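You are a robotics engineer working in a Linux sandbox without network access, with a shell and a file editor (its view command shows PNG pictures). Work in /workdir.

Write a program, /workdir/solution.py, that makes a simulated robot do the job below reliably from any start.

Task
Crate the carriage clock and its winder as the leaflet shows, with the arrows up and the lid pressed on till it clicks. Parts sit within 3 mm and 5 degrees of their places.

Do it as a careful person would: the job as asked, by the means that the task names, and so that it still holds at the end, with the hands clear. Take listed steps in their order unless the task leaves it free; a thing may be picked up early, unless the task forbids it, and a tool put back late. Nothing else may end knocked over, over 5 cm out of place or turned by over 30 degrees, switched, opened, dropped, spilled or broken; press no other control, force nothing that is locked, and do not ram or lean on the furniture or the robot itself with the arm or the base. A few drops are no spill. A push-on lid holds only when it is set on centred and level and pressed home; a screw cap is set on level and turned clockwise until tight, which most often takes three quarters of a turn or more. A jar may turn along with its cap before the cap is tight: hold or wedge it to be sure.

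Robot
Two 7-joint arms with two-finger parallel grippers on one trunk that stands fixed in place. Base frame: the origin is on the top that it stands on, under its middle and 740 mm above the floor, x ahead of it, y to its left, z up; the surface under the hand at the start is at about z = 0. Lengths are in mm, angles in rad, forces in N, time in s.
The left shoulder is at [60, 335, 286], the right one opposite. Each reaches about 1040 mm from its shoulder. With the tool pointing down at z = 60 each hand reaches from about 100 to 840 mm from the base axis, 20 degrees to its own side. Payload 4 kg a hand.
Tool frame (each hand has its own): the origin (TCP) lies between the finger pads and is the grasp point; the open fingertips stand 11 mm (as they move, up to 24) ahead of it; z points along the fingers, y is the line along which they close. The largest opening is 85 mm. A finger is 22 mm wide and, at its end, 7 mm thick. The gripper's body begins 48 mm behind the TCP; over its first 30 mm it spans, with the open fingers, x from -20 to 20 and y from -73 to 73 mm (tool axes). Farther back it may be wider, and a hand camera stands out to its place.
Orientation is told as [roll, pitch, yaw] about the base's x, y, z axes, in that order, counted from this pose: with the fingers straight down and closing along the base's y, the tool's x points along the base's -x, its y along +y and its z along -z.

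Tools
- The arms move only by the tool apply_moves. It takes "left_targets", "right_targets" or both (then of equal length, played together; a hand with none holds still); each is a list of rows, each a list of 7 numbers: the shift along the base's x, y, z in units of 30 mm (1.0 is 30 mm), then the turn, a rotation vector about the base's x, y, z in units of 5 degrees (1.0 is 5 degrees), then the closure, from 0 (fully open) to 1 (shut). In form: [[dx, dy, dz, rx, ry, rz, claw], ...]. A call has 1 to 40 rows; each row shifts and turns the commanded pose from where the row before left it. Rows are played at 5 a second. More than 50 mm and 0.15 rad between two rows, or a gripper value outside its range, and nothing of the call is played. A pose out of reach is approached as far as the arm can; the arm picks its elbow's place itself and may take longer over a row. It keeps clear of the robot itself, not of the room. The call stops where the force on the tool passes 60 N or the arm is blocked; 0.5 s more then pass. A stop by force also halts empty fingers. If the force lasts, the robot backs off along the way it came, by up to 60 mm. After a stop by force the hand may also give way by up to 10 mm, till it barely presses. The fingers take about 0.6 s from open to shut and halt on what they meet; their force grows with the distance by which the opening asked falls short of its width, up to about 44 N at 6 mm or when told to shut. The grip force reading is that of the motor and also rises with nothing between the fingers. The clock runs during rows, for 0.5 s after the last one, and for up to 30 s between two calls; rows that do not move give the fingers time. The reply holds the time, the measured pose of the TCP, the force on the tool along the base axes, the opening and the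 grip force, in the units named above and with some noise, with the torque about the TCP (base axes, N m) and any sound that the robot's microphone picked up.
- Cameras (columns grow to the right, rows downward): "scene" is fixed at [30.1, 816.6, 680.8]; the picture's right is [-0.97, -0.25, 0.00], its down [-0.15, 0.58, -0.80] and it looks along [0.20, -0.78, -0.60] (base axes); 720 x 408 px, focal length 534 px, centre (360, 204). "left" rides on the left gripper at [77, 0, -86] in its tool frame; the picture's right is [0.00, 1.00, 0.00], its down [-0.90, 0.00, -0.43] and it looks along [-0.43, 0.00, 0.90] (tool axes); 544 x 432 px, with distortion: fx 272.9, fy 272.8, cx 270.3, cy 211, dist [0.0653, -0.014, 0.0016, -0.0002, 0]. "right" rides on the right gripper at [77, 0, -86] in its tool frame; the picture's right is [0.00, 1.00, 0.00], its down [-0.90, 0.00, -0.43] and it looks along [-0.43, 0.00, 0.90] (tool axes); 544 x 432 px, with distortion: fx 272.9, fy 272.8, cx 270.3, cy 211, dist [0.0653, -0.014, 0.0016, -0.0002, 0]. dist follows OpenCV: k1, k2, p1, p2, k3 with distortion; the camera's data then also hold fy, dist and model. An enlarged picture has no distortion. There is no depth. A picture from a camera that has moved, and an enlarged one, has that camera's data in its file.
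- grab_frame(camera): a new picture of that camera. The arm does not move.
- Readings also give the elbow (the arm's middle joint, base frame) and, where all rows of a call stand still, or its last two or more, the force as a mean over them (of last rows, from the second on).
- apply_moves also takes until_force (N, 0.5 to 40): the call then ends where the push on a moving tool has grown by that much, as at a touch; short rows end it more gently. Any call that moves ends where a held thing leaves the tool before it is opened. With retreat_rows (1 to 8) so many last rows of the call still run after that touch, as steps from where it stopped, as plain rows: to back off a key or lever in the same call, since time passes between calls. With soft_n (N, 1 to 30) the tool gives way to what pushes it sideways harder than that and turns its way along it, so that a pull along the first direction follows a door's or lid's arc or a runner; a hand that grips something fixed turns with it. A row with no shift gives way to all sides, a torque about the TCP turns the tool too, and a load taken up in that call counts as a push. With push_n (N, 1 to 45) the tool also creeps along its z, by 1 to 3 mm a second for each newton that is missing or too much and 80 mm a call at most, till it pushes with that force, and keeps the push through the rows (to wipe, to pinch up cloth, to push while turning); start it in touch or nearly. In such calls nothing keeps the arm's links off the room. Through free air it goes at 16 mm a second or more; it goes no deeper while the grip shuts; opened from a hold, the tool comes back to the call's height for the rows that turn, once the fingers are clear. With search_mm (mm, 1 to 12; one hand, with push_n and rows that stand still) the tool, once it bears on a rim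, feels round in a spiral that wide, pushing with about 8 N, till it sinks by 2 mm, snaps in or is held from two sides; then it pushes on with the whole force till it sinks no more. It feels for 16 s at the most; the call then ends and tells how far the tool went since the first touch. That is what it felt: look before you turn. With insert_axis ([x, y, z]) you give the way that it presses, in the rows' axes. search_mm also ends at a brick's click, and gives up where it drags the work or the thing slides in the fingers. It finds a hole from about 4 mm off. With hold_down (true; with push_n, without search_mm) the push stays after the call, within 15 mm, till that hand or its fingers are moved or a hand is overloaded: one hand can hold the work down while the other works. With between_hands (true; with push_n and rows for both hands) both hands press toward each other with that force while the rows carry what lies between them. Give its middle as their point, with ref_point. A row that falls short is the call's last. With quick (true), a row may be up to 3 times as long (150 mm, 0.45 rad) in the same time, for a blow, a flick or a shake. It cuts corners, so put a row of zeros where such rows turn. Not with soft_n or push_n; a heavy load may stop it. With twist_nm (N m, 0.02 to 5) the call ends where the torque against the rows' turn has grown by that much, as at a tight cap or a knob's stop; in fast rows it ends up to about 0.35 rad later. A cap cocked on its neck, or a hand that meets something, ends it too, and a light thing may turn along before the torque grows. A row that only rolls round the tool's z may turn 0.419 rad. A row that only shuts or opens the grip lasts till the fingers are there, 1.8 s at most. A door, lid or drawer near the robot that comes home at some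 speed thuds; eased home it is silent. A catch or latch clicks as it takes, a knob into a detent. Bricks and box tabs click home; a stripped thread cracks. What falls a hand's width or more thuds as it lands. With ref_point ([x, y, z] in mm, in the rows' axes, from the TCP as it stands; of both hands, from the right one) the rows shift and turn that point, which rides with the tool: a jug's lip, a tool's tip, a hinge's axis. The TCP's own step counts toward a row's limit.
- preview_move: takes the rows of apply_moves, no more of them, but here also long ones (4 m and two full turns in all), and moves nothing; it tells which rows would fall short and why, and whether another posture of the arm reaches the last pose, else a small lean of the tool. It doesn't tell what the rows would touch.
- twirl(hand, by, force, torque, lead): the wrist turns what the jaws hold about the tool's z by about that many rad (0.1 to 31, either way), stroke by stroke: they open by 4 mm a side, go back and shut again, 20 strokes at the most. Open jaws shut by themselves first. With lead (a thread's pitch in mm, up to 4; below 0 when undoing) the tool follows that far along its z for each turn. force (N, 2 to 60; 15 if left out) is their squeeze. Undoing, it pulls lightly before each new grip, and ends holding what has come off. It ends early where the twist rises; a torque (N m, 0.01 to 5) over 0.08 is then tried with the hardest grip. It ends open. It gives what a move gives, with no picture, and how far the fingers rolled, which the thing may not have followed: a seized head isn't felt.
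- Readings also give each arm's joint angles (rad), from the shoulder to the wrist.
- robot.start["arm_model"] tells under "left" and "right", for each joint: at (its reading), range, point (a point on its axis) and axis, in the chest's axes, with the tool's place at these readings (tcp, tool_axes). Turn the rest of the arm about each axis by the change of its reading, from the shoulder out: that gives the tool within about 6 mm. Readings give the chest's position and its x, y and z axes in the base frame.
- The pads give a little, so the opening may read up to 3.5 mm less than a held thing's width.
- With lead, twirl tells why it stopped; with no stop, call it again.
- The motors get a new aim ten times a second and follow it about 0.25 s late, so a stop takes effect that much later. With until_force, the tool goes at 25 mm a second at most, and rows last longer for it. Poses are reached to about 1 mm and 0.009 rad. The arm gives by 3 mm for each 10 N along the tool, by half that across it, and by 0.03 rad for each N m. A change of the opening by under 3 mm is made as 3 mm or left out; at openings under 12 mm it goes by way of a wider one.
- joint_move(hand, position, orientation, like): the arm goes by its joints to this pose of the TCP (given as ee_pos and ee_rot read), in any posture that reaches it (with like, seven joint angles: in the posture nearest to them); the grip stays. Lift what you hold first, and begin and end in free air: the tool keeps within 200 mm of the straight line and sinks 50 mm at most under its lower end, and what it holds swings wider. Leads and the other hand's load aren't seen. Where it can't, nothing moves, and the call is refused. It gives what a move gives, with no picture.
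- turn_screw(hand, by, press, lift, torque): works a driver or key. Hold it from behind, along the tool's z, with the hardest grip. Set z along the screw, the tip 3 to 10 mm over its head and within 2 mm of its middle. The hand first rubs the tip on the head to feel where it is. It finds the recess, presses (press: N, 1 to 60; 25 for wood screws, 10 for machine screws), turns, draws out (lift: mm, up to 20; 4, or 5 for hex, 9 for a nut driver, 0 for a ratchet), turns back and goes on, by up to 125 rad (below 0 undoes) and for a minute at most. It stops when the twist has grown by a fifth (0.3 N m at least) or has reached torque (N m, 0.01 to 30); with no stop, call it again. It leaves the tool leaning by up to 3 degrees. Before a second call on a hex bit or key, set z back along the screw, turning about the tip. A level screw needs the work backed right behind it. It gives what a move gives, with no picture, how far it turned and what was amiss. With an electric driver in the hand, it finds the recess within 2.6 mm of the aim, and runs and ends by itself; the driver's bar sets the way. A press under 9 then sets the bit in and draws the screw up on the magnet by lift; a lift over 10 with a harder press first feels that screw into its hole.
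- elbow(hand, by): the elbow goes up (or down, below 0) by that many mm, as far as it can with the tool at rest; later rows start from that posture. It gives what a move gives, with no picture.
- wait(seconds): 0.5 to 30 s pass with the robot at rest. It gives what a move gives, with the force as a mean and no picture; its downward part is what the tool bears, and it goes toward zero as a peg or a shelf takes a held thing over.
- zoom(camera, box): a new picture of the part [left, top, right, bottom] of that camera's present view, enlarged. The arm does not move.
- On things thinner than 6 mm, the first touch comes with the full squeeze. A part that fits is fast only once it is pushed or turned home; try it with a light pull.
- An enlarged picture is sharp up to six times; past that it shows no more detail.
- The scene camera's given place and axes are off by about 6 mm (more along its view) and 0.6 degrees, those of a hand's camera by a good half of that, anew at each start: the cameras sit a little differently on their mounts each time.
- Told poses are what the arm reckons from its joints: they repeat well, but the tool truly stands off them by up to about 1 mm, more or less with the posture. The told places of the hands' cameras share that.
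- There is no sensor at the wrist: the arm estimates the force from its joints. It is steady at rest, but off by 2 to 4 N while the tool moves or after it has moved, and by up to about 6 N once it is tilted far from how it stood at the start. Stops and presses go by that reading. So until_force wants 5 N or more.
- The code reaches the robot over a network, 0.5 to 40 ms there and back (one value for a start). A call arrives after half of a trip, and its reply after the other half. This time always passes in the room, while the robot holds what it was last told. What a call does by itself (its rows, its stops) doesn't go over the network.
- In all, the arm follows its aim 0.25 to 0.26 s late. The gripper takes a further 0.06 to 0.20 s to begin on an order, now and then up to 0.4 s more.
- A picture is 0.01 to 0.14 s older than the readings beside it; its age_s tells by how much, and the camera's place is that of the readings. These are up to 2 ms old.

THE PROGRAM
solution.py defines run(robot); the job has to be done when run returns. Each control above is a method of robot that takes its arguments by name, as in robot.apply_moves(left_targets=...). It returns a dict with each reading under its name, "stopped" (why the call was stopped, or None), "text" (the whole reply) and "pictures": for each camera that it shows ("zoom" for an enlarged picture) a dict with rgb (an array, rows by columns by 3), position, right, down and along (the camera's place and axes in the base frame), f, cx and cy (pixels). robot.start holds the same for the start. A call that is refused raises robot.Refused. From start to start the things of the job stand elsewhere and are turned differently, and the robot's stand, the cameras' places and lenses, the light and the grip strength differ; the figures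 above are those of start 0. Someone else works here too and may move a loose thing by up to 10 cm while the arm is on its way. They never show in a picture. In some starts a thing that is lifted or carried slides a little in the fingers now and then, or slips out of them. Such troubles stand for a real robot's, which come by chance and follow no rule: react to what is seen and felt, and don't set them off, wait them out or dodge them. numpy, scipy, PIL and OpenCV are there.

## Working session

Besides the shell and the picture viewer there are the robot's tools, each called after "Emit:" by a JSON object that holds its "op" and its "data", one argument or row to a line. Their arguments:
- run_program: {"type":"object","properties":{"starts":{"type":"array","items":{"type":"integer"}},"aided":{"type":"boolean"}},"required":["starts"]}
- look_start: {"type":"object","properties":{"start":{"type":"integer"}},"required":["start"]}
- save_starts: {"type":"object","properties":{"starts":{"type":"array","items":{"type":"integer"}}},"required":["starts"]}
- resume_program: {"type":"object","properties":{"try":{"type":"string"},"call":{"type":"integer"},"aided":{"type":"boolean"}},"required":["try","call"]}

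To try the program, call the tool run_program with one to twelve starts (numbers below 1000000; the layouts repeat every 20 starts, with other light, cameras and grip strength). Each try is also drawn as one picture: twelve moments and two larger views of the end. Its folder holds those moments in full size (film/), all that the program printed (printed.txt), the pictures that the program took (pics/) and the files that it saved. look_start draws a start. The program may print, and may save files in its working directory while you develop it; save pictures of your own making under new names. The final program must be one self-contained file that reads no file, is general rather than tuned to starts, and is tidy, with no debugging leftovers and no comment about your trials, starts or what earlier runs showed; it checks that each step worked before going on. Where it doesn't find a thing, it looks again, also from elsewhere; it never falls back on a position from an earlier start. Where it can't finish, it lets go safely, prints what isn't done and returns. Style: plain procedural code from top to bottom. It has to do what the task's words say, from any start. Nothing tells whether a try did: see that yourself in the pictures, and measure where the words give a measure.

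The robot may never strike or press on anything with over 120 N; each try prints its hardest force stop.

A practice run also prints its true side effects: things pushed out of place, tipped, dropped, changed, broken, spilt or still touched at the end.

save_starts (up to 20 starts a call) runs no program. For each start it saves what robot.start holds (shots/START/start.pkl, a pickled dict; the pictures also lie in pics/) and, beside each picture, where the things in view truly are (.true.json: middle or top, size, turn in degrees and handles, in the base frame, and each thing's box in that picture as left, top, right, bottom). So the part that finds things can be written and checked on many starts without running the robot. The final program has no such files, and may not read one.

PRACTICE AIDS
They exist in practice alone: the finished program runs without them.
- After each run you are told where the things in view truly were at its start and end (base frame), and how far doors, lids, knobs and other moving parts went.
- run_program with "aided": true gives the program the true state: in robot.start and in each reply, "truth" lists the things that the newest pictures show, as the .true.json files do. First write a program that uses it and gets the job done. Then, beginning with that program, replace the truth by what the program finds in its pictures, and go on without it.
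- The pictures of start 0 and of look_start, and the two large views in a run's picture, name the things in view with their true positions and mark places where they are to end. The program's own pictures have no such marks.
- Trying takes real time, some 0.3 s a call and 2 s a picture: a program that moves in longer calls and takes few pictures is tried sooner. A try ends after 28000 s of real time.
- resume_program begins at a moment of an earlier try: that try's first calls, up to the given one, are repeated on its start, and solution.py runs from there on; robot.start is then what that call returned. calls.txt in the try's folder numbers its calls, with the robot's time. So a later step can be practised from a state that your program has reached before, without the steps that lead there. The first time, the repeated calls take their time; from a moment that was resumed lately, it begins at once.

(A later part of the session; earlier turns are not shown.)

```bash
cd /workdir; sed -n 420,900p solution.py
```

```text
def note(reply):
    """Keeps the readings of a reply."""
    for hand in HANDS:
        arm, axes = state[hand], Rotation.from_euler('xyz', reply[hand + '_ee_rot']).as_matrix() @ DOWN
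        arm.update(at=pose(reply[hand + '_ee_pos'], axes), opening=reply[hand + '_opening'],
                   force=np.array(reply[hand + '_contact_force']), joints=np.array(reply[hand + '_joint angles']))
        if arm['load']:
            state['parts'][arm['load']] = arm['at'] @ arm['grip']
    return reply


def play(robot, hand, steps, **options):
    """Plays steps, each a shift and a rotation vector, with the fingers as they were last set."""
    rows = [np.r_[shift / 30, np.degrees(rotation) / 5, state[hand]['closure']].tolist() for shift, rotation in steps]
    return note(robot.apply_moves(**{hand + '_targets': rows}, **options))


def shift_hand(robot, hand, target, step=25, **options):
    """A straight move by what a hand lacks to a pose, in rows of at most step mm."""
    shift, rotation = difference(state[hand]['at'], target)
    count = min(int(max(np.linalg.norm(shift) / step, np.linalg.norm(rotation) / 0.1)) + 1, 40)
    return play(robot, hand, [(shift / count, rotation / count)] * count, **options)


def steer(robot, hand, target, tip=(0, 0, 0)):
    """Brings a hand to a pose, and a point that it carries closely so.

    The joints ignore very small orders, so each correction ends with a short way down.
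    """
    if max(apart(state[hand]['at'], target)) > 5:
        shift_hand(robot, hand, target, step=10)
    for gain in (1, 0.8, 0.6, 0.6):
        shift, rotation = difference(state[hand]['at'], target)
        miss = carry(target, tip) - carry(state[hand]['at'], tip)
        if np.linalg.norm(miss * (1, 1, 0.3)) < 0.3 and np.linalg.norm(rotation) < 0.005:
            break
        correction = (gain * shift.clip(-8, 8) + 4 * Z, gain * rotation.clip(-0.08, 0.08))
        play(robot, hand, [correction, STILL, (-4 * Z, 0 * Z)])


def set_fingers(robot, hand, opening):
    closure = float(np.clip(1 - opening / STROKE, 0, 1))
    if closure != state[hand]['closure']:
        state[hand]['closure'] = closure
        play(robot, hand, [STILL])


def sweep(hand, start, end):
    """Tool poses and arm points along a move by the joints; None if the robot would take another way."""
    count = int(np.abs(end - start).max() / 0.03) + 2
    tools, points = forward(hand, np.linspace(start, end, count))
    places = tools[:, :3, 3]
    along = unit(places[-1] - places[0])
    astray = (places - places[0]) - np.outer(np.clip((places - places[0]) @ along, 0, None), along)
    if np.linalg.norm(astray, axis=1).max() > 160 or places[:, 2].min() < min(places[0, 2], places[-1, 2]) - 35:
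        return None
    return tools, points


def waypoints(hand, ends):
    """Two tool poses, followed by some above them and some at random between them and a tucked arm."""
    start, chance = state[hand]['joints'], state['chance']
    mixed = start + chance.uniform(-0.4, 1.4, (200, 1)).clip(0, 1) * (posture(hand, ends)[0][1] - start)
    mixed[::3, 6] += chance.normal(0, 0.7, len(mixed[::3]))
    mixed[120:, 1:6] += chance.uniform(0.2, 1, (80, 1)) * (TUCKED - mixed[120:])[:, 1:6]
    stops = forward(hand, mixed)[0]
    stops[::4, :3, :3] = turn(-0.3 * Y) @ stops[::4, :3, :3]
    stops[:120, :3, 3] += chance.normal((-25, 0, 50), 55, (120, 3))
    return np.concatenate([ends, *(raised(ends, height) for height in (30, 60, 100, 150)), stops])


def route(hand, end, world, margin):
    """Poses by way of which the joints take a hand to the end, clear of the world; None if none are found.

    Near an end that lies closer to something than the margin, the gap has only to grow with the distance.
    """
    arm, boxes = state[hand], hand_boxes(hand)
    ends = np.array([arm['at'], end])
    stops = waypoints(hand, ends)
    joints, spare = posture(hand, stops)
    joints[0], spare[0] = arm['joints'], 1
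    modelled, links = forward(hand, joints[:2])
    gaps = np.minimum(clearance(ends, boxes, world), clearance(modelled, boxes, world))
    tight = np.array([gaps, arm_gaps(links, world)]) - 1.5

    def clear(tools, points):
        away = np.linalg.norm(tools[:, None, :3, 3] - ends[:, :3, 3], axis=2)
        needed = np.min(tight[:, None] + np.maximum(away - 10, 0) / 15, axis=2).clip(None, margin)
        return (clearance(tools, boxes, world) >= needed[0]) & (arm_gaps(points, world) >= needed[1])

    usable = (spare > 0.05) & clear(stops, forward(hand, joints)[1])
    legs = np.abs(joints - joints[:, None]).max(2)
    costs = np.where(usable & usable[:, None], legs + 0.4, np.inf)
    checked = set()
    while len(checked) < 500:
        lengths, previous = dijkstra(costs, indices=1, return_predecessors=True)
        if np.isinf(lengths[0]):
            break
        path = [0]
        while path[-1] != 1:
            path.append(previous[path[-1]])
        for a, b in itertools.pairwise(path):
            if (a, b) not in checked:
                checked.add((a, b))
                leg = sweep(hand, joints[a], joints[b])
                if leg is None or not clear(*leg).all():
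                    costs[a, b] = costs[b, a] = np.inf
                    costs += 0.015 * legs ** 2      # the more ways are barred, the shorter the legs to try
                    break
        else:
            return stops[path[1:]]
    return None


def surroundings(hand):
    """What a hand and its load have to keep clear of."""
    return np.vstack([obstacles([state[hand]['load']]), arm_boxes(other(hand))])


def travel(robot, hand, target):
    """Takes a hand to a pose through free air. Returns whether it got there with what it holds."""
    arm = state[hand]
    if max(apart(arm['at'], target)) < 2:
        return True
    for margin in (15, 7):
        corners = route(hand, target, surroundings(hand), margin)
        if corners is not None:
            break
    else:
        return False
    for corner in corners:
        try:
            reply = note(robot.joint_move(
                hand=hand, position=corner[:3, 3].tolist(), like=posture(hand, corner[None])[0][0].tolist(),
                orientation=Rotation.from_matrix(corner[:3, :3] @ DOWN).as_euler('xyz').tolist()))
        except robot.Refused:
            return False
        if reply['stopped']:
            return False
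    return True


def feasible(hand, tools, gap):
    """Those of some tool poses at which hand and arm stand free, with the joint travel to each."""
    world = obstacles([state[hand]['load']])
    tools = tools[arm_fits(hand, tools, world)]
    tools = tools[clearance(tools, hand_boxes(hand), world) > gap] if len(tools) else tools
    return tools, np.abs(posture(hand, tools)[0] - state[hand]['joints']).max(1) if len(tools) else np.zeros(0)


def park(robot, hand):
    """Swings an arm out to its own side, as far as the room allows."""
    roll = np.clip(state[hand]['joints'][6], -2.7, 2.7)
    tools = forward(hand, TUCKED + [(-heading, 0, 0, 0, 0, 0, roll) for heading in (1.2, 0.9, 0.6, 0.3, 0)])[0]
    return any(travel(robot, hand, tool) for tool in feasible(hand, tools, 20)[0])


def take_turn(robot, hand):
    """Gets the other arm out of a hand's way."""
    if state['busy'] != hand and park(robot, other(hand)):
        state['busy'] = hand


def draw_back(robot):
    """Brings both hands out from under the shelf, low enough to pass below its edge."""
    for hand, arm in ((hand, state[hand]) for hand in HANDS):
        place = arm['at'][:3, 3]
        if place[0] > 290:
            for x in (place[0], 270):
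                shift_hand(robot, hand, pose((x, place[1], 225), arm['at'][:3, :3]), step=35)


# ---------------------------------------------------------------- measuring poses by their edges

def reach_of(eye, rays, boxes):
    """How many of its own lengths each ray from the eye goes before it enters a box."""
    axes = boxes[:, 6:].reshape(-1, 3, 3)
    origin = np.einsum('bj,bjk->bk', eye - boxes[:, :3], axes)
    rays = (rays @ axes.transpose(1, 0, 2).reshape(3, -1)).reshape(len(rays), len(boxes), 3) + 1e-9
    low, high = ((side * boxes[:, 3:6] - origin) / rays for side in SIDES)
    enters, leaves = np.minimum(low, high).max(2), np.maximum(low, high).min(2)
    return np.where((0 < enters) & (enters < leaves), enters, 1e9).min(1)


def project(view, points):
    """The pixels of points, and their depths."""
    local = carry(inverse(view['at']), points)
    return view['f'] * local[..., :2] / np.maximum(local[..., 2:], 1) + view['centre'], local[..., 2]


def in_picture(view, pixels, border=4):
    return ((pixels > border) & (pixels < np.array(view['rgb'].shape[1::-1]) - 1 - border)).all(-1)


def has_tint(colours, tint, *lustre):
    """Whether colours lie in the ranges of a tint; their brightness counts only if it is given."""
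    red, green, blue = np.moveaxis(np.log(colours + 4), -1, 0)
    measures = (red - green, blue - green, *lustre)
    return np.all([(low < measure) & (measure < high) for measure, (low, high) in zip(measures, tint)], axis=0)


def seen_edges(view, shape, frame, blockers):
    """The points of a shape's edges that a view shows, and the edges' directions, with the shape on their left."""
    edges, eye = shape['lying' if 'lying' in shape and abs(frame[2, 2]) < 0.3 else 'edges'], view['at'][:3, 3]
    points, radius = carry(frame, edges[:, :3]), edges[:, 9:]
    one, two = edges[:, 3:6] @ frame[:3, :3].T, edges[:, 6:9] @ frame[:3, :3].T
    along, sight = np.cross(one, two), unit(eye - points)
    facing = np.array([(sight * normal).sum(1) for normal in (one, two)])
    crease = facing.min(0) > 0
    along *= np.sign((np.cross(along, sight) * (one + two)).sum(1, keepdims=True))
    outward = unit(np.cross(along, sight))
    keep = np.where(crease, (facing.min(0) > 0.12) & (radius[:, 0] < 2.5), facing.max(0) > 0.05)
    keep &= in_picture(view, project(view, points)[0])
    own = placed(frame, np.array(shape['solids'])[:, :6])
    keep[keep] = reach_of(eye, (points + 0.3 * (one + two))[keep] - eye, np.vstack([own, blockers])) > 1
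    points += radius * (np.where(crease[:, None], unit(one + two), outward) - one - two)
    return points[keep], along[keep]


def displaced(pivot, change):
    """The motion by a shift and a rotation vector, both given in the pivot's frame."""
    return pivot @ pose(change[:3], turn(change[3:])) @ inverse(pivot)


def edge_profiles(view, points, along, pivot, step, count, tint):
    """Across each edge point: the picture's contrast in steps of so many pixels, and how motions move the point."""
    pixels, depth = project(view, points)
    tangent = unit(project(view, points + along)[0] - pixels)
    normal = tangent[:, ::-1] * (1, -1)
    image = cv2.GaussianBlur(view['rgb'], (0, 0), max(0.6 * step, 0.7))
    line = pixels[:, None] + normal[:, None] * step * np.arange(-count - 1, count + 2)[:, None]
    colours = np.mean([cv2.remap(image, (line + tangent[:, None] * slide).astype(np.float32), None, cv2.INTER_LINEAR,
                                 borderMode=cv2.BORDER_REPLICATE) for slide in (-3, -1.5, 0, 1.5, 3)], axis=0)
    contrast = np.linalg.norm(colours[:, 2:] - colours[:, :-2], axis=2) / (colours.mean((1, 2))[:, None] + 30)
    if tint is WOOD:        # its edges are faint against the crate, so those of other colours are played down
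        contrast *= 0.2 + 0.8 * cv2.blur(has_tint(colours[:, 2:], tint).astype(np.float32), (3, 1), anchor=(0, 0))
    rays = np.c_[normal, -(normal * (pixels - view['centre'])).sum(1) / view['f']] * view['f'] / depth[:, None]
    rays = rays @ view['at'][:3, :3].T @ pivot[:3, :3]
    return contrast, np.c_[rays, np.cross(carry(inverse(pivot), points), rays)] / step


def hunt(contrast, slopes, centre):
    """The change, in units of the expected spread, that lays most edge points on contrast."""
    chance, count = np.random.default_rng(0), contrast.shape[1] // 2
    strength = (contrast / (contrast + 0.15)).astype(np.float32)
    best, scatter = np.zeros(6), np.eye(6)
    for blur in (2.0, 1.2, 0.8, 0.5):
        soft = np.pad(cv2.GaussianBlur(strength, (9, 1), blur), ((0, 0), (1, 1)))
        tries = np.vstack([best, chance.multivariate_normal(best, scatter, 1500)])
        columns = np.clip(np.rint(tries @ slopes.T).astype(int) + count + 1, 0, 2 * count + 2)
        score = soft[np.arange(len(soft)), columns].mean(1) - 0.002 * ((tries + centre) ** 2).sum(1)
        order = np.argsort(-score)
        best, scatter = tries[order[0]], 0.7 * np.cov(tries[order[:40]].T) + 0.02 * scatter
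    return best


def nearest_edges(contrast):
    """For each profile, how many steps away its best edge lies, and how clear that is (0 to 1)."""
    count, rows = contrast.shape[1] // 2, np.arange(len(contrast))
    inner = contrast[:, 1:-1]
    peaks = inner * (inner >= contrast[:, :-2]) * (inner > contrast[:, 2:])
    best = np.argmax(peaks * np.exp(-np.linspace(-1.5, 1.5, 2 * count - 1) ** 2), axis=1)
    before, peak, after = (contrast[rows, best + k] for k in range(3))
    offset = best + 1 - count + np.clip(0.5 * (after - before) / (2 * peak - before - after + 1e-9), -0.5, 0.5)
    return offset, np.clip((peaks[rows, best] - 0.03) / 0.09, 0, 1)


def fit(views, shape, frame, spread, blockers, pivot=None, roam=True):
    """Fits a shape's pose to the edges in some views; unless it may roam, to the nearest edges.

    spread tells how far off the given pose may be, along and about the pivot's axes (mm, degrees).
    Returns the pose, the share of its edge points that the views confirm, and their number.
    """
    pivot = pose(frame[:3, 3]) if pivot is None else pivot
    spread = np.r_[spread[:3], np.radians(spread[3:])]
    change = np.zeros(6)
    for share in (1, 0.4) * roam + (0, 0, 0):
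        motion, found = displaced(pivot, change * spread), []
        for view in views:
            points, along = seen_edges(view, shape, motion @ frame, np.vstack([blockers, view['hand']]))
            if len(points) > 3:
                scale = view['f'] / project(view, points)[1].mean()
                reach = 2.5 * scale * (spread[:3].max() + spread[3:].max() * np.linalg.norm(shape['size']) / 4)
                step = max(share * reach / 30, 0.15 * scale, 0.7)
                contrast, slopes = edge_profiles(view, points, along, motion @ pivot, step, 30 if share else 7,
                                                 shape.get('tint'))
                found.append((contrast, slopes * spread))
        if not found:
            return frame, 0, 0
        contrast, slopes = (np.vstack(column) for column in zip(*found))
        if share:
            change += share * hunt(contrast, share * slopes, change / share if share == 1 else np.zeros(6))
            continue
        offset, clearness = nearest_edges(contrast)
        update = np.zeros(6)
        for width in (3, 1.5, 1):
            weight = clearness / (1 + ((offset - slopes @ update) / width) ** 2) * min(30 / len(offset), 0.5)
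            update = np.linalg.solve(slopes.T * weight @ slopes + np.eye(6), slopes.T * weight @ offset - change)
        change += update
    support = np.mean(np.minimum(2 * clearness, 1) * (np.abs(offset - slopes @ update) < 2.5))
    return displaced(pivot, change * spread) @ frame, support, len(offset)


# ---------------------------------------------------------------- finding things

def clues(view, tint, blockers):
    """A reduced copy of a view with maps of its edges by direction, of a tint, and of the blockers' depths."""
    scale = min((view['at'][2, 3] - 20) / view['f'], 1)
    rgb = cv2.GaussianBlur(cv2.resize(view['rgb'], None, fx=scale, fy=scale, interpolation=cv2.INTER_AREA), (0, 0), 0.7)
    small = dict(view, rgb=rgb, f=view['f'] * scale, centre=(view['centre'] + 0.5) * scale - 0.5)
    down, across = np.gradient(rgb, axis=(0, 1)) / (cv2.blur(rgb.mean(2), (5, 5))[..., None] + 30)
    slopes = [np.linalg.norm(np.cos(a) * down - np.sin(a) * across, axis=2) for a in np.arange(8) * np.pi / 8]
    contrast = np.maximum(slopes - np.roll(slopes, 4, 0) * 1.5, 0)
    small['edges'] = (contrast / (contrast + 0.06)).astype(np.float32)
    lustre = rgb.mean(2) / (cv2.morphologyEx(cv2.medianBlur(rgb.mean(2), 5), cv2.MORPH_OPEN, np.ones((91, 91))) + 10)
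    tinted = cv2.morphologyEx(has_tint(rgb, tint, lustre).astype(np.uint8), cv2.MORPH_OPEN, np.ones((2, 2)))
    small['tinted'] = cv2.morphologyEx(tinted, cv2.MORPH_CLOSE, np.ones((41, 41)))
    rays = rays_of(small, np.mgrid[:rgb.shape[1]:4, :rgb.shape[0]:4].T + 1.5)
    depth = reach_of(view['at'][:3, 3], rays.reshape(-1, 3), np.vstack([blockers, view['hand']]))
    small['depth'] = cv2.erode(depth.reshape(rays.shape[:2]), np.ones((3, 3)))
    return small


def rays_of(view, pixels):
    """The directions in which some pixels look, each of depth one."""
    return np.insert((pixels - view['centre']) / view['f'], 2, 1, axis=-1) @ view['at'][:3, :3].T


def likeness(views, shape, frames, blur):
    """How much better than chance the views show a shape's edges and tint at each of some poses."""
    edges = shape['edges'][np.random.default_rng(0).permutation(len(shape['edges']))[:90]].astype(np.float32)
    total = np.zeros(len(frames))
    for view in views:
        local = (inverse(view['at']) @ frames).astype(np.float32)
        points, one, two = (local[:, :3, :3] @ edges[:, k:k + 3].T for k in (0, 3, 6))
        points += local[:, :3, 3:]
        facing = np.minimum((points * one).sum(1), (points * two).sum(1)) < 0
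        along = local[:, :3, :3] @ np.cross(edges[:, 3:6], edges[:, 6:9]).T
        along = along[:, :2] * points[:, 2:] - points[:, :2] * along[:, 2:]
        direction = np.rint(np.arctan2(along[:, 1], along[:, 0]) * 8 / np.pi).astype(int) % 8
        patch = np.ones((2 * int(blur) + 1,) * 2)
        strength = np.array([cv2.GaussianBlur(cv2.dilate(layer, patch), (0, 0), blur) for layer in view['edges']])
        for spots, weight in ((points, 1), (0.8 * points + 0.2 * local[:, :3, 3:], 0.5)):
            pixels = view['f'] * spots[:, :2] / np.maximum(spots[:, 2:], 1) + view['centre'][:, None] + 0.5
            column, row = (np.clip(pixels[:, k], 0, view['rgb'].shape[1 - k] - 1).astype(int) for k in (0, 1))
            seen = facing & (np.abs(pixels - np.stack([column, row], 1)).max(1) < 1) & (spots[:, 2] > 50)
            seen &= spots[:, 2] < view['depth'][row // 4, column // 4]
            values = strength[direction, row, column] - 0.3 if weight == 1 else view['tinted'][row, column] - 0.6
            total += weight * (values * seen).sum(1) / np.maximum(facing.sum(1), 1)
    return total


def resting(shape, frames):
    """Poses shifted up or down so that the shape rests on the bench, the mat or the crate base."""
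    share = np.mgrid[-1:1:9j, -1:1:9j, -1:1:9j].reshape(3, -1).T
    share = share[(np.abs(share) == 1).sum(1) > 1] * shape['size'] / 2
    points, floor, frames = frames[:, :3] @ np.insert(share, 3, 1, 1).T, MAT, frames.copy()
    if state['crate'] is not None:
        x, y, _ = carry(inverse(state['crate']), points.transpose(2, 0, 1)).T
        floor = np.max([(z + h) * (np.abs(x - a) < u) * (np.abs(y - b) < v) for a, b, z, u, v, h in GROUND], axis=0)
    frames[:, 2, 3] += (floor - points[:, 2]).max(1)
    return frames


def scatter_over(views, shape, rest, chance):
    """Poses of a shape, lying in a given way, wherever the views show its tint."""
    frames = [np.zeros((0, 4, 4))]
    for view in views:
        pixels = np.argwhere(view['tinted'])[:, ::-1]
        rays, eye = rays_of(view, pixels), view['at'][:3, 3]
        rays = rays[(rays[:, 2] < -0.3) & (eye[2] + view['depth'][tuple(pixels.T[::-1] // 4)] * rays[:, 2] < 45)]
        if len(rays) > 30:
            rays = chance.choice(rays, min(2 * len(rays), 9000))
            seeds = np.tile(rest, (len(rays), 1, 1))
            seeds[:, :3, :3] = turn(np.outer(chance.uniform(0, 2 * np.pi, len(rays)), Z)) @ rest[:3, :3]
            seeds[:, :3, 3] = eye + rays * (MAT + 0.7 * np.abs(rest[2, :3]) @ shape['size'] - eye[2]) / rays[:, 2:]
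            frames.append(resting(shape, seeds))
    return np.concatenate(frames)


def search(views, shape, blockers):
    """The likeliest pose of a loose thing in some views, and a score: from about 0.25 on it is likely true."""
    chance, small = np.random.default_rng(0), [clues(view, shape['tint'], blockers) for view in views]
    shape, found = shape | shape.get('plain', {}), []
    for rest in shape['rests']:
        frames = scatter_over(small, shape, rest, chance)
        if not len(frames):
            return pose(), 0
        for blur, kept, jitter in ((4, 60, 1), (2.5, 30, 0.6), (1.5, 15, 0.3), (1, 5, 0.15), (0.7, 1, 0)):
            best = frames[np.argsort(-likeness(small, shape, frames, blur))[:kept]]
            frames = np.repeat(best, 1200 // kept, 0)
            wobble = turn(jitter * chance.normal(0, (0.06, 0.06, 0.13), (len(frames), 3)))
            frames[:, :3, :3] = wobble @ frames[:, :3, :3]
            frames[:, :2, 3] += jitter * chance.normal(0, 6, (len(frames), 2))
            frames = np.concatenate([best, resting(shape, frames)])
        frame, support, count = fit(views, shape, best[0], (3, 3, 2, 2, 2, 2), blockers)
        found.append((support, likeness(small, shape, frame[None], 0.7)[0] / len(views), count, frame))
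    support, score, count, frame = max(found, key=lambda entry: entry[0] + entry[1])
    frame[2, 3] += np.clip(resting(shape, frame[None])[0, 2, 3] - frame[2, 3] - 0.5, 0, 2)
    return frame, (score + max(support - 0.6, 0) * min(count / 300, 1)) * (support > shape.get('proof', 0.6))


# ---------------------------------------------------------------- looking

# Spots that the camera aims at to cover the board and the bench round it, in the crate's frame.
SURVEY = [(-290, 20), (-60, -110), (290, -60), (0, 90), (-460, 60), (-330, 190), (-260, -160), (440, 0), (160, -160)]
CONFIRMED = 0.68        # a part counts as seen if the pictures confirm this share of its edges


def view_from(picture):
    """A picture with its camera's pose, focal length and centre."""
    return dict(rgb=picture['rgb'].astype(np.float32), f=picture['f'], centre=np.array([picture['cx'], picture['cy']]),
                at=pose(picture['position'], np.c_[picture['right'], picture['down'], picture['along']]))


def look(robot, hand, points=None):
    """A picture by a hand's camera, enlarged round some points if any are given."""
    arm = state[hand]
    size = np.array(arm['lens']['rgb'].shape[1::-1])
    low, high = np.zeros(2), size
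    if points is not None:
        pixels = project(dict(arm['lens'], at=arm['at'] @ arm['mount']), points)[0].clip(0, size)
        extent = size * np.clip(((np.ptp(pixels, axis=0) + 30) / size).max(), 1 / 6, 1)
        low = np.clip((pixels.min(0) + pixels.max(0) - extent) / 2, 0, size - extent)
        high = low + extent
    picture = robot.zoom(camera=hand, box=np.r_[low, high].astype(int).tolist())['pictures']['zoom']
    fingers = moved(arm['at'][None], gripper(arm['opening'])[1:])[0]
    return dict(view_from(picture), at=arm['at'] @ arm['mount'], hand=fingers)


def finger_marks(half):
    """The edges of the open finger pads and of the pale strips beside them, in the tool frame."""
    lines = [((11, 1.45, -25), (11, 1.45, 4), X, -Y, 0, 10), ((11, 6.5, -25), (11, 6.5, -4), X, Y, 0, 8),
             ((11, 2, -26.5), (11, 5.5, -26.5), X, -Z, 0, 5), ((-11, 0, -24), (-11, 0, 3), -X, -Y, 0, 10),
             ((-5, 0, 11), (5, 0, 11), Z, -Y, 0, 5), ((11, 1, 11), (11, 5.5, 11), X, Z, 5, 5)]
    edges = np.array([[*(point + half * Y), *one, *two, radius] for start, end, one, two, radius, count in lines
                      for point in np.linspace(start, end, count)])
    mirrored = edges * ([1, -1, 1] * 3 + [1])
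    return dict(size=(22, 100, 38), solids=[(0, 0, -300, 1, 1, 1, 0)], edges=np.vstack([edges, mirrored]))


def calibrate(robot, hand):
    """Finds how a hand's camera sits on its mount, from where it sees the open fingers. Returns whether it did."""
    arm = state[hand]
    pads = carry(arm['at'], [(11, 55, -28), (11, -55, -28), (-11, 0, -28), (11, 0, 11)])
    view = dict(look(robot, hand, pads), hand=NOTHING)
    fits = [fit([view], finger_marks(arm['opening'] / 2), pose(offset * view['at'][:3, 2]) @ arm['at'],
                (3.5, 3.5, 3.5, 0.25, 0.25, 0.25), NOTHING, view['at']) for offset in (0, -4, 4, -8, 8, -12, 12)]
    tool, support, _ = max(fits, key=lambda result: result[1])
    if support > 0.85:
        arm['mount'] = inverse(tool) @ view['at']
    return support > 0.85


def corners_of(name, frame=None, margin=0):
    """The corners of a part's bounding box, lower and upper ones in turn."""
    size = np.array(shape_of(name)['size']) / 2 + margin
    return carry(state['parts'][name] if frame is None else frame, list(itertools.product(*zip(-size, size))))


def go_and_see(robot, points, distance, toward=Z, without=()):
    """Takes a camera to a plain view of some points, from a given side if it can. Returns the hand, or None."""
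    middle, blockers, options = points.mean(0), things(without), []
    for hand in HANDS:
        tools = np.array([spin(yaw) @ spin(pitch, Y) @ pose(axes=DOWN)
                          for yaw in range(0, 360, 15) for pitch in (35, 20, 0, -15, -30)])
        cameras = tools @ state[hand]['mount']
        sights = cameras[:, :3, :3] @ unit(np.array([0, -0.25, 1]))
        tools[:, :3, 3] = middle - distance * sights - cameras[:, :3, 3]
        for tool, way in zip(*feasible(hand, tools, 20)):
            eye = (tool @ state[hand]['mount'])[:3, 3]
            hidden = np.mean(reach_of(eye, points - eye, blockers) < 0.97)
            astray = np.linalg.norm(unit(eye - middle) - toward)
            options.append((0.6 * way + 4 * astray + 3 * hidden + (hand != state['busy']), hand, tool))
    for _, hand, tool in sorted(options, key=lambda option: option[0])[:6]:
        take_turn(robot, hand)
        if travel(robot, hand, tool):
            return hand
    return None
```

```bash
cd /workdir; sed -n 900,1480p solution.py | head -c 29500
```

```text
    return None


def find_crate(robot):
    """Looks for the crate base, measures it from close by and enters the racked parts. Returns whether it did."""
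    shape = shape_of('base')
    for y in (0, -300, 300, -550, 550, -150, 150):
        hand = go_and_see(robot, np.array([(300.0, y, DECK)]), 430)
        frame, score = search([look(robot, hand)], shape, ROBOT) if hand else (None, 0)
        if score > 0.4:
            set_crate(frame)
            hand = go_and_see(robot, corners_of('base')[1::2], 260, without=['base'])
            if hand:
                view = look(robot, hand, corners_of('base', margin=10))
                frame, support, _ = fit([view], shape, state['parts']['base'], (4, 4, 0.7, 0.15, 0.15, 1.5), NOTHING)
                if support > 0.7:
                    set_crate(frame)
                    return True
            state.update(crate=None, parts={})
    return False


def set_crate(base):
    """Enters the crate's frame, and with it the racks in which the job board keeps its parts."""
    crate = pose((*base[:2, 3], 0)) @ spin(yaw_of(base) % 180 - 180)
    state.update(crate=crate, leaflet=placed(crate @ LEAFLET, [box((0, 0, 0), (600, 12, 300))]))
    state['parts'] = {name: crate @ rack for name, (*_, rack) in PARTS.items() if rack is not None}
    state['parts']['base'] = crate @ PARTS['base'][1]


def find_leaflet(views):
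    """Narrows the room kept for the leaflet down to where the views show it."""
    shape, small = KINDS['leaflet'], [clues(view, GREY, NOTHING) for view in views]
    shifts = np.array([pose((x, y, 0)) for x in range(-160, 160, 4) for y in range(-12, 13, 4)])
    frames = state['crate'] @ shifts @ LEAFLET
    best = frames[np.argmax(likeness(small, shape, frames, 2))]
    frame, support, _ = fit(views, shape, best, (4, 4, 1, 1, 0.2, 1), NOTHING)
    if support > 0.5:
        state['leaflet'] = placed(frame, [box((0, 0, 0), (430, 12, 300))])


def survey(robot, names, around=None):
    """Looks over the bench, nearest places first, till some loose things have been seen. Returns the views."""
    spots = [carry(state['crate'], (x, y, 30)) for x, y in SURVEY]
    if around is not None:
        spots = [np.r_[around[:2], 30]] + sorted(spots, key=lambda spot: np.linalg.norm(spot - around))
    best, views = dict.fromkeys(names, 0.15), []
    for name in names:
        state['parts'].pop(name, None)
    while spots and min(best.values()) < 0.4:
        hand = go_and_see(robot, spots.pop(0)[None], 400)
        if hand is None:
            continue
        views.append(look(robot, hand))
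        for name in [name for name in names if best[name] < 0.4]:
            frame, score = search(views[-1:], shape_of(name), things([name]))
            if score > best[name]:
                best[name], state['parts'][name] = score, frame
                if score < 0.4:
                    spots.insert(0, frame[:3, 3])
    return views


def refit(views, name, spread, pivot=None, shape=None, doubt=0.02):
    """Corrects a part's pose from some views, by a long way only on better evidence. Returns whether they show it."""
    best, start, most = CONFIRMED, state['parts'][name], 25
    for rank, wide in enumerate((0, 1, 2, 3.5)):
        if best < 0.98 - (doubt + 0.02) * rank:
            scope = wide * np.array(spread) if wide else [0.6] * 6
            frame, support, count = fit(views, shape or shape_of(name), start, scope, things([name]), pivot, wide > 0)
            most = max(most, count)
            merit = support * min(1.25 * count / most, 1) - doubt * rank      # a pose that hides edges proves less
            if merit > best:
                best, state['parts'][name] = merit, frame
    return best > CONFIRMED


def faces(view, frame, normal):
    """How squarely a view looks at that side of a pose which has a given normal."""
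    return unit(view['at'][:3, 3] - frame[:3, 3]) @ frame[:3, :3] @ normal


def dial_vote(views, frame):
    """From -1 to 1: how well the views bear out that the clock's back is of brass and its dial is not."""
    vote = 0
    for view, side in itertools.product(views, SIDES):
        spots = [(x, 16.3 * side, z) for x in (-15, -5, 5, 15) for z in (-12, -2, 8, 18)]
        pixels = project(view, carry(frame, spots))[0]
        if faces(view, frame, side * Y) > 0.3 and in_picture(view, pixels).all():
            vote += side * (2 * has_tint(view['rgb'][tuple(pixels.astype(int).T[::-1])], BRASS).mean() - 1)
    return np.clip(vote, -1, 1)


def right_way_round(views, name, frame):
    """Of the poses in which a part looks nearly alike, the one that the views show; None if they leave doubt."""
    shape, blockers, found = shape_of(name), things([name]), []
    for twin in shape['twins']:
        turned, body, _ = fit(views, shape, frame @ twin, (1.5, 1.5, 1.5, 0.7, 0.7, 0.7), blockers)
        facing = [view for view in views if faces(view, turned, Z) > 0.45]
        _, mark, count = fit(facing, shape['mark'], turned, (0.4, 0.4, 0.4, 0.3, 0.3, 0.3), blockers)
        vote = dial_vote(views, turned) if name == 'clock' else 0
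        found.append((body + (mark - 0.55) * min(count / 40, 1) + 0.3 * vote, turned))
    (second, _), (best, frame) = sorted(found, key=lambda entry: entry[0])[-2:]
    return frame if best > max(0.95, second + 0.08) else None


def inspect(robot, name, loose):
    """Measures a part from two or more sides: a loose one wherever it lies in view, else close to its last pose.

    Returns whether it is now known.
    """
    shape, frame, views = shape_of(name), state['parts'][name], []
    one, two = unit(frame[:3, :3].T[np.argsort(np.abs(frame[2, :3]) - (0.2, 0, 0.4))[:2]] * (1, 1, 0))
    for side in (one, -one, two, -two) if loose else (two, one - two, -one - two):
        hand = go_and_see(robot, corners_of(name)[1::2], 150 + max(shape['size']), unit(Z + 0.7 * side), [name])
        if hand:
            views.append(look(robot, hand, corners_of(name, margin=25)))
        if len(views) > 1 and not loose:
            return refit(views, name, (3, 3, 4, 3, 3, 3))
        if len(views) > 1:
            frame, score = search(views, shape, things([name]))
            if score < 0.25:
                return False
            frame = right_way_round(views, name, frame) if 'mark' in shape else frame
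            if frame is not None:
                state['parts'][name] = frame
                return True
    return False


def locate(robot, name, loose):
    """Finds a part afresh, beginning where it was. Returns whether it did."""
    if not loose and inspect(robot, name, False):
        return True
    around = state['parts'].get(name, state['crate'])[:3, 3]
    for _ in range(3):
        if name in state['parts'] and inspect(robot, name, True):
            return True
        survey(robot, [name], around)
    return False


def begin(robot):
    """Enters the first readings and where the cameras are said to sit."""
    state.clear()
    state.update({hand: dict(load=None, closure=0.0) for hand in HANDS})
    state.update(crate=None, parts={}, busy=None, chance=np.random.default_rng(0))
    note(robot.start)
    for hand in HANDS:
        view = view_from(robot.start['pictures'][hand])
        state[hand].update(lens=view, mount=inverse(state[hand]['at']) @ view['at'])


# ---------------------------------------------------------------- choosing a grasp

@functools.cache
def grasps(kind, askew):
    """Ways to hold a part, grouped by width: the tool's poses in the part's frame and what each costs.

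    They are askew by so many degrees; the pads turn the part square to them as they shut.
    """
    shape, groups, found = KINDS[kind], {}, []
    for rank, (axis, width, point) in enumerate(shape['holds']):
        for angle, flip in itertools.product(range(-180, 180, 15), SIDES):
            ahead = turn(np.radians(angle) * axis) @ np.cross(axis, Y if axis[0] else X)
            axes = np.c_[np.cross(flip * axis, ahead), flip * axis, ahead]
            if 'thin' not in shape or point[0] * axes[0, 0] >= 0:       # the camera has to see a panel's end
                tool = pose(point - ahead * (fingertip(width) - 10), axes)
                groups.setdefault(width, []).append((tool, 0.15 * rank))
    hull = placed(pose(), shape['hull'])
    for width, group in groups.items():
        tools, costs = (np.array(column) for column in zip(*group))
        between_pads = placed(pose(), [box((0, 0, fingertip(width) - 17), (22, width, 34))])
        good = (clearance(tools, gripper(width + 4), hull) > 1) & (clearance(tools, between_pads, hull) < -3)
        found.append((width, tools[good] @ spin(askew, X), costs[good]))
    return found


def slant(tools):
    """How many degrees the fingers point away from straight down."""
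    return np.degrees(np.arccos(np.clip(-tools[..., 2, 2], -1, 1)))


def pick_costs(name, hand, picks, width, askew):
    """What it costs a hand to take a part at some tool poses (endless if it can't), and the opening for each."""
    world, around = obstacles([name]), obstacles([name], floor=False)
    costs, chosen, keep = np.full(len(picks), np.inf), np.zeros(len(picks)), slant(picks) < 58
    for back, up in ((0, 0), (55, 0), (0, 45)):
        keep[keep] = arm_fits(hand, raised(backed(picks[keep], back), up), world)
    keep[keep] = clearance(picks[keep], gripper(width), world, 2) > 0
    picks, openings = picks[keep], np.minimum(width + np.array([22, 14, 8 + abs(askew) / 2]), STROKE)
    room = np.min([[clearance(backed(picks, back), gripper(opening), around, 8) for opening in openings]
                   for back in (0, 25, 55)], axis=0)
    crowding = np.where(room < 2, np.inf, (8 - room) / 4 + [[0], [0.4], [0.7]])
    joints, margin = posture(hand, picks)
    costs[keep] = (crowding.min(0) + slant(picks) / 25 + 3 * np.maximum(0.5 - margin, 0)
                   + 0.1 * np.abs(joints[:, 6] - state[hand]['joints'][6]) + 0.5 * (hand != state['busy']))
    chosen[keep] = openings[crowding.argmin(0)]
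    return costs, chosen


def choices(name, start, goals, steepest=55, askew=0):
    """Ways to take a part from a pose to one of some goals, best first, as (hand, grasp, width, opening, goal)."""
    world, found = obstacles([name]), []
    depth, short = shape_of(name)['depth'], shape_of(name).get('short', 0)
    for (width, tools, costs), hand in itertools.product(grasps(PARTS[name][0], askew), HANDS):
        keep = (slant(goals[:, None] @ tools) < steepest).any(0)
        tools, costs = tools[keep], costs[keep]
        extra, openings = pick_costs(name, hand, start @ tools, width, askew)
        puts = raised(goals[:, None] @ tools, short)
        keep = np.isfinite(extra) & (slant(puts) < steepest)
        for back, up in ((0, 0), (45, 0), (0, depth - short + 25)):
            keep[keep] = arm_fits(hand, raised(backed(puts[keep], back), up), world)
        for back in (0, 20, 45):
            keep[keep] = clearance(backed(puts[keep], back), gripper(width + 8), world, 2) > 1
        puts, (goal, tool) = puts[keep], np.nonzero(keep)
        joints, margin = posture(hand, puts)
        totals = (costs + extra)[tool] + slant(puts) / 10 + 3 * np.maximum(0.5 - margin, 0)
        totals += 0.1 * np.abs(joints - posture(hand, start @ tools[tool])[0]).max(1)
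        totals += 8 * np.maximum(puts[:, 2, 0], 0) * (width < 30)       # the camera would look down on it end on
        found += [(total, hand, tools[t], width, openings[t], goals[g]) for total, g, t in zip(totals, goal, tool)]
    return [entry[1:] for entry in sorted(found, key=lambda entry: entry[0])]


def free_spots(name, attitude):
    """Poses in which a part could be set down on the roomiest places of the mat."""
    places = carry(state['crate'], [(x, y, 60) for x in range(-380, 400, 20) for y in range(-100, 120, 20)])
    room = distances(places, things([name])).min(1) - np.linalg.norm(shape_of(name)['size'][:2]) / 2
    away = np.linalg.norm(places - state['crate'][:3, 3], axis=1)
    merit, spots = np.where(room > 15, room.clip(0, 45) - 0.03 * away, -np.inf), []
    while len(spots) < 24 and merit.max() > -np.inf:
        place = places[merit.argmax()]
        spots += [pose(place) @ spin(yaw) @ attitude for yaw in range(0, 360, 45)]
        merit[np.linalg.norm(places - place, axis=1) < 150] = -np.inf
    return resting(shape_of(name), np.reshape(spots, (-1, 4, 4)))


def plan(name):
    """The ways to put a part in its place and True; failing those, ways to a better starting point and False.

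    A better starting point is upright on a free spot or, failing that too, on a free spot as it lies.
    """
    shape, here = shape_of(name), state['parts'][name]
    stands = 'thin' not in shape
    goals = state['crate'] @ PARTS[name][1] @ np.array(shape['alike'])
    onward = free_spots(name, pose()) if stands else goals
    for askew in (0, 12, -12):
        found = choices(name, here, goals, 33 if stands else 55, askew)
        if found:
            return found, True
        found = choices(name, here, onward, askew=askew)
        if found:
            return found, False
    axis = np.argmax(np.abs(here[2, :3]))
    if axis == 2 and not stands:
        return [], False
    level = pose(axes=Rotation.align_vectors([Z], [np.eye(3)[axis] * np.sign(here[2, axis])])[0].as_matrix())
    spots = free_spots(name, level)
    ways = np.array([len(choices(name, spot, onward)) for spot in spots])
    return choices(name, here, spots[ways > ways.max(initial=0) / 3]) or choices(name, here, spots[ways > 0]), False


# ---------------------------------------------------------------- taking and placing

ATTEMPTS = 10       # for each part
PROBES = [spin(angle)[:3, 0] * radius for radius, step in ((0.6, 90), (1.2, 45)) for angle in range(0, 360, step)]


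def see_part(robot, hand, name):
    """Corrects the pose of a part that lies before a hand. Returns whether it is seen there."""
    return refit([look(robot, hand, corners_of(name, margin=20))], name, (2, 2, 1, 1, 1, 2.5))


def see_site(robot, hand, name):
    """The crate's frame as the parts that a part goes into show it to this hand; None if they don't."""
    _, place, mates, _ = PARTS[name]
    shape = {key: np.array([(*carry(PARTS[mate][1], row[:3]), *row[3:])
                            for mate in mates for row in shape_of(mate)[key]]) for key in ('solids', 'edges')}
    mouth = raised(state['crate'] @ place, shape_of(name)['depth'])
    around = corners_of(name, mouth, 12)[::2] + 12 * Z
    whole = np.vstack([corners_of(mate) for mate in mates])
    views = [look(robot, hand, points) for points in (whole, around[:2], around[2:])]
    frame, support, _ = fit(views, dict(shape, size=(60, 60, 60)), state['crate'], (2, 2, 0.7, 0.25, 0.25, 1),
                            things(mates), pose(around.mean(0)))
    return frame if support > 0.6 else None


def see_load(robot, hand, doubt=0.02):
    """Measures how a part sits in the fingers, and notes if it has left them. Returns whether it is seen there."""
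    arm, name = state[hand], state[hand]['load']
    if name is None:
        return False
    shape, spread = shape_of(name), (1.5, 0.7, 2.5, 1, 2, 1)
    if 'soft' not in shape and arm['opening'] < STROKE * (1 - arm['closure']) + 1.5:
        arm['load'] = None
        return False
    views = [look(robot, hand, corners_of(name, margin=10))]
    if 'thin' in shape:     # it is seen edge on, and its lower corner shows only from close by
        ends, spread = corners_of(name)[::2], (2, 0.2, 3.5, 0.2, 2.5, 0.2)
        views.append(look(robot, hand, ends[np.argsort(project(views[0], ends)[0][:, 1])[:2]]))
    if 'soft' in shape:     # it shrinks toward the middle of the fingers
        shrink = np.abs(arm['grip'][1, :3]).round() * (1 - arm['opening'] / arm['width'])
        solids = np.array(shape['solids'])
        solids[:, :6] -= np.c_[(solids[:, :3] - inverse(arm['grip'])[:3, 3]) * shrink, solids[:, 3:6] * shrink]
        shape = shape | model(shape['size'], solids)
    seen = refit(views, name, spread, arm['at'], shape, doubt)
    arm['grip'] = inverse(arm['at']) @ state['parts'][name]
    if 'soft' in shape and not seen:    # foam gives way to the fingers, so only the camera can tell
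        arm['load'] = None
    return seen


def squeeze(robot, hand, name):
    """Shuts the fingers on a part, lightly if they span a block of foam, which would buckle."""
    arm, frame = state[hand], state['parts'][name]
    set_fingers(robot, hand, max(arm['width'] - (4.5 if 'soft' in shape_of(name) and arm['width'] > 30 else 10), 0))
    arm.update(load=name, grip=inverse(arm['at']) @ frame)


def let_go(robot, hand):
    """Opens the fingers a little and draws them back till they stand clear."""
    arm = state[hand]
    arm['load'] = None
    set_fingers(robot, hand, min(arm['width'] + 8, STROKE))
    tools, world = np.array([backed(arm['at'], back) for back in (45, 60, 75, 0)]), surroundings(hand)
    joints, margin = posture(hand, tools)
    room = np.minimum(clearance(tools, hand_boxes(hand), world, 10), arm_gaps(forward(hand, joints)[1], world) + 5)
    shift_hand(robot, hand, tools[np.argmax(room - (0, 0, 0, 5) - 100 * (margin < 0))], step=12)


def lower(robot, hand, height, step, force):
    """Lowers what is held till its middle is at a height or it meets something."""
    arm = state[hand]
    shift_hand(robot, hand, raised(arm['at'], height - state['parts'][arm['load']][2, 3]), step=step, until_force=force)


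def headroom(hand, tool):
    """How far a hand has to lift its load from a tool pose to get it clear of the things round it."""
    heights, world = (45, 80, 120), surroundings(hand)
    tools = np.array([raised(tool, height) for height in heights])
    return heights[np.argmax(clearance(tools, hand_boxes(hand), world, 2) + 100 * arm_fits(hand, tools, world))]


def pick(robot, name, hand, grasp, width):
    """Takes a part that lies before the open fingers and lifts it. Returns whether it is held."""
    arm, tool = state[hand], state['parts'][name] @ grasp
    arm['width'] = width
    steer(robot, hand, backed(tool, 32))
    if (not see_part(robot, hand, name) or apart(tool, state['parts'][name] @ grasp)[0] > 3
            or shift_hand(robot, hand, tool, step=4, until_force=12)['stopped']):
        shift_hand(robot, hand, backed(tool, 55))
        return False
    rest = state['parts'][name]
    if np.ptp(corners_of(name)[:, 2]) < 15:     # it lies so flat that the fingertips have to reach down to the mat
        shift_hand(robot, hand, raised(tool, -7), step=1, until_force=5)
    squeeze(robot, hand, name)
    arm['grip'][1] = inverse(grasp)[1]      # the pads centre it and turn it their way
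    arm['grip'][:3, :3] = inverse(grasp)[:3, :3]
    if -9 < arm['opening'] - width < 7:
        shift_hand(robot, hand, raised(tool, headroom(hand, tool)), step=8)
        if see_load(robot, hand):
            return True
        if arm['load']:
            lower(robot, hand, rest[2, 3], 4, 8)
    let_go(robot, hand)
    state['parts'][name] = rest
    return False


def bring(robot, hand, frame):
    """Carries what is held to a pose. Returns whether it is there and seen in the fingers."""
    arm = state[hand]
    for _ in range(3):
        there = arm['load'] and travel(robot, hand, frame @ inverse(arm['grip']))
        if see_load(robot, hand) and there:
            return True
    return False


def set_down(robot, hand, name, goal):
    """Sets a part down on a spot, if it is still held, and lets go."""
    arm = state[hand]
    height = headroom(hand, goal @ inverse(arm['grip']))
    if bring(robot, hand, raised(goal, height - 10)):
        steer(robot, hand, raised(goal, height - 21) @ inverse(arm['grip']))
    if arm['load']:
        lower(robot, hand, goal[2, 3] + 6, 4, 8)
        lower(robot, hand, goal[2, 3] - 2, 1, 8)
    state['parts'][name] = resting(shape_of(name), state['parts'][name][None])[0]
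    let_go(robot, hand)


def sinks_to(robot, hand, goal, height, slack):
    """Lowers what is held to a height over its place. Returns whether it is seen there, not caught or tipped."""
    name = state[hand]['load']
    lower(robot, hand, goal[2, 3] + height, 1, 8)
    seen = see_load(robot, hand, 0.06 if 'thin' in shape_of(name) else 0.02)
    return seen and (corners_of(name) - corners_of(name, goal))[::2, 2].max() < height + slack


def slides_in(robot, hand, goal):
    """Lowers what is held into its place in stages. Returns whether it went in."""
    name = state[hand]['load']
    depth, short = shape_of(name)['depth'], shape_of(name).get('short', 0)
    if not all(sinks_to(robot, hand, goal, depth - way, 0.5 + way / 4 + depth / 30) for way in (6, 12) if way <= depth):
        return False
    if depth > 12:
        lower(robot, hand, goal[2, 3] + short, 3, 14)
    return state['parts'][name][2, 3] < goal[2, 3] + short + 4 + depth / 20


def drops_on(robot, hand, goal):
    """Loosens the fingers round the cap, which is too narrow while it is squeezed. Returns whether it drops home."""
    arm, name = state[hand], state[hand]['load']
    lower(robot, hand, goal[2, 3] + shape_of(name)['depth'] - 1.5, 1, 8)
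    arm['load'], above = None, state['parts'][name]
    set_fingers(robot, hand, arm['width'] + 4)
    play(robot, hand, [STILL])
    view, state['parts'][name] = look(robot, hand, corners_of(name, margin=20)), goal
    if refit([view], name, (1, 1, 1, 1, 1, 1)) and state['parts'][name][2, 3] < goal[2, 3] + 2.5:
        return True
    state['parts'][name] = above
    refit([view], name, (1, 1, 2.5, 4, 3, 1))
    squeeze(robot, hand, name)
    return False


def clicks_home(robot, hand, goal):
    """Sets the lid on and presses it down. Returns whether it was heard to catch or withstands a light pull."""
    arm = state[hand]
    if not sinks_to(robot, hand, goal, 2, 3.5):
        return False
    free = arm['force'][2]
    for force in (25, 42):
        text = play(robot, hand, [STILL] * 10, push_n=force)['text']
        if any('heard' in line and ('snap' in line or 'click' in line) for line in text.splitlines()):
            return True
    play(robot, hand, [(Z, 0 * Z)] * 4)
    for _ in range(20):
        if arm['force'][2] < free - 5 or state['parts'][arm['load']][2, 3] > goal[2, 3] + 7:
            break
        play(robot, hand, [(1.5 * Z, 0 * Z)])
    fast = arm['force'][2] < free - 5
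    if fast:
        lower(robot, hand, goal[2, 3] - 3, 1, 15)
    return fast


def insert(robot, hand, place):
    """Lines what is held up with its place and puts it in, feeling round if it catches. Returns whether it is in."""
    arm, name = state[hand], state[hand]['load']
    size, depth, cup = shape_of(name)['size'], shape_of(name)['depth'], name == 'foam cap'
    goes_in = {'foam cap': drops_on, 'lid': clicks_home}.get(name, slides_in)
    offset, bias, grip, foot = np.zeros(3), np.zeros(3), arm['grip'], -Z * size[2] / 2
    hover = raised(place, depth + 18)
    if 'thin' in shape_of(name):    # it is measured beside the crate, where it stands out against the mat
        hover = pose(45 * unit((place - state['crate'])[:3, 3] * (1, 1, 0))) @ hover
    for probe in PROBES:
        goal = pose(offset) @ place
        if not bring(robot, hand, hover) or apart(grip, arm['grip'])[1] > (20 if cup else 9):
            break
        steer(robot, hand, raised(goal, depth + 3 + depth / 20) @ inverse(arm['grip']), carry(arm['grip'], foot))
        if goes_in(robot, hand, goal):
            return True
        lean = state['parts'][name][:3, 2] * (1, 1, 0)
        if np.linalg.norm(lean) * size[0] > 2.5:        # a peg that has caught tips toward its hole, a cup away
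            offset = bias = bias + (-0.9 if cup else 0.6) * unit(lean)
        else:
            offset = bias + place[:3, :3] @ probe
        shift_hand(robot, hand, raised(arm['at'], max(hover[2, 3] - state['parts'][name][2, 3], 12)), step=8)
    return False


def pressed_down(robot, hand, name, place):
    """Presses on a panel's top edge with the shut fingertips. Returns whether they find it at its seat."""
    arm, top = state[hand], placed(place, shape_of(name)['hull'])
    set_fingers(robot, hand, 0)
    for force in (8, 20):
        gap = clearance(arm['at'][None], gripper(0), top, 100)[0]
        shift_hand(robot, hand, raised(arm['at'], -gap - 6 - force / 2), step=2, until_force=force)
        gap = clearance(arm['at'][None], gripper(0), top, 100)[0]
        if gap < 2.5:
            break
    shift_hand(robot, hand, raised(arm['at'], 25))
    return -4 < gap < 2.5


def in_place(name, site):
    """Whether a part sits where the leaflet wants it."""
    goals = site @ PARTS[name][1] @ np.array(shape_of(name)['alike'])
    shift = state['parts'][name][:3, 3] - goals[0, :3, 3]
    angle = min(apart(goal, state['parts'][name])[1] for goal in goals)
    return np.linalg.norm(shift) < 3 and shift[2] < 2 and angle < 4.5


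def check(robot, hand, name, site, place):
    """Checks a part that has just been let go in its place. Returns 'placed', 'again' or 'lost'."""
    state['parts'][name] = place
    if 'thin' in shape_of(name):
        return 'placed' if pressed_down(robot, hand, name, place) else 'lost'
    if (see_part(robot, hand, name) and in_place(name, site)) or name == 'lid':      # a lid that has caught is home
        return 'placed'
    if not inspect(robot, name, loose=False):
        return 'lost'
    return 'placed' if in_place(name, site) else 'again'


def move_part(robot, name, skip):
    """One attempt at taking a part to its place or to a better starting point, leaving out some of the best grasps.

    Returns 'placed', 'again' (its pose is known), 'lost' (it has to be looked for) or 'stuck'.
    """
    options, final = plan(name)
    here = state['parts'][name]
    for hand, grasp, width, opening, goal in (options[skip:] + options[:skip])[:24:3]:
        take_turn(robot, hand)
        set_fingers(robot, hand, opening)
        hover = raised(goal, shape_of(name)['depth'] + 18)
        site = see_site(robot, hand, name) if final and travel(robot, hand, hover @ grasp) else None
        if (site is not None or not final) and travel(robot, hand, backed(here @ grasp, 55)):
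            break
    else:
        return 'stuck'
    if not see_part(robot, hand, name):
        return 'lost'
    if max(apart(here, state['parts'][name])) > 6:
        return 'again'
    here = state['parts'][name]
    if not pick(robot, name, hand, grasp, width):
        return 'lost'
    if final:
        place = site @ inverse(state['crate']) @ goal
        if insert(robot, hand, place):
            let_go(robot, hand)
            return check(robot, hand, name, site, place)
    elif bring(robot, hand, raised(goal, 35)):
        here = goal
    set_down(robot, hand, name, here)
    return 'lost'


def install(robot, name):
    """Puts a part in its place. Returns whether it is there."""
    loose = PARTS[name][3] is None
    outcome = 'lost' if loose else 'again'
    for attempt in range(ATTEMPTS):
        if outcome in ('lost', 'stuck'):
            if not locate(robot, name, loose):
                return False
            if name != 'lid' and in_place(name, state['crate']):
                return True
        outcome = move_part(robot, name, skip=max(attempt - 2, 0))
        if outcome == 'placed':
            return True
    return False


# ---------------------------------------------------------------- the job

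def run(robot):
    begin(robot)
    todo = list(PARTS)[1:]
    try:
        draw_back(robot)
        for hand in HANDS:
            if not calibrate(robot, hand) and park(robot, hand):
                calibrate(robot, hand)
        if find_crate(robot):
            find_leaflet(survey(robot, [name for name in todo if name not in state['parts']]))
            while todo and install(robot, todo[0]):
                todo.pop(0)
    except robot.Refused as refusal:
        print('The robot refused a call:', refusal)
    for hand in HANDS:
        name = state[hand]['load']
        if name:
            set_down(robot, hand, name, resting(shape_of(name), state['parts'][name][None])[0])
        park(robot, hand)
    print('Not done, not in place: ' + ', '.join(todo) if todo else 'The clock is crated and the lid is on.')
```

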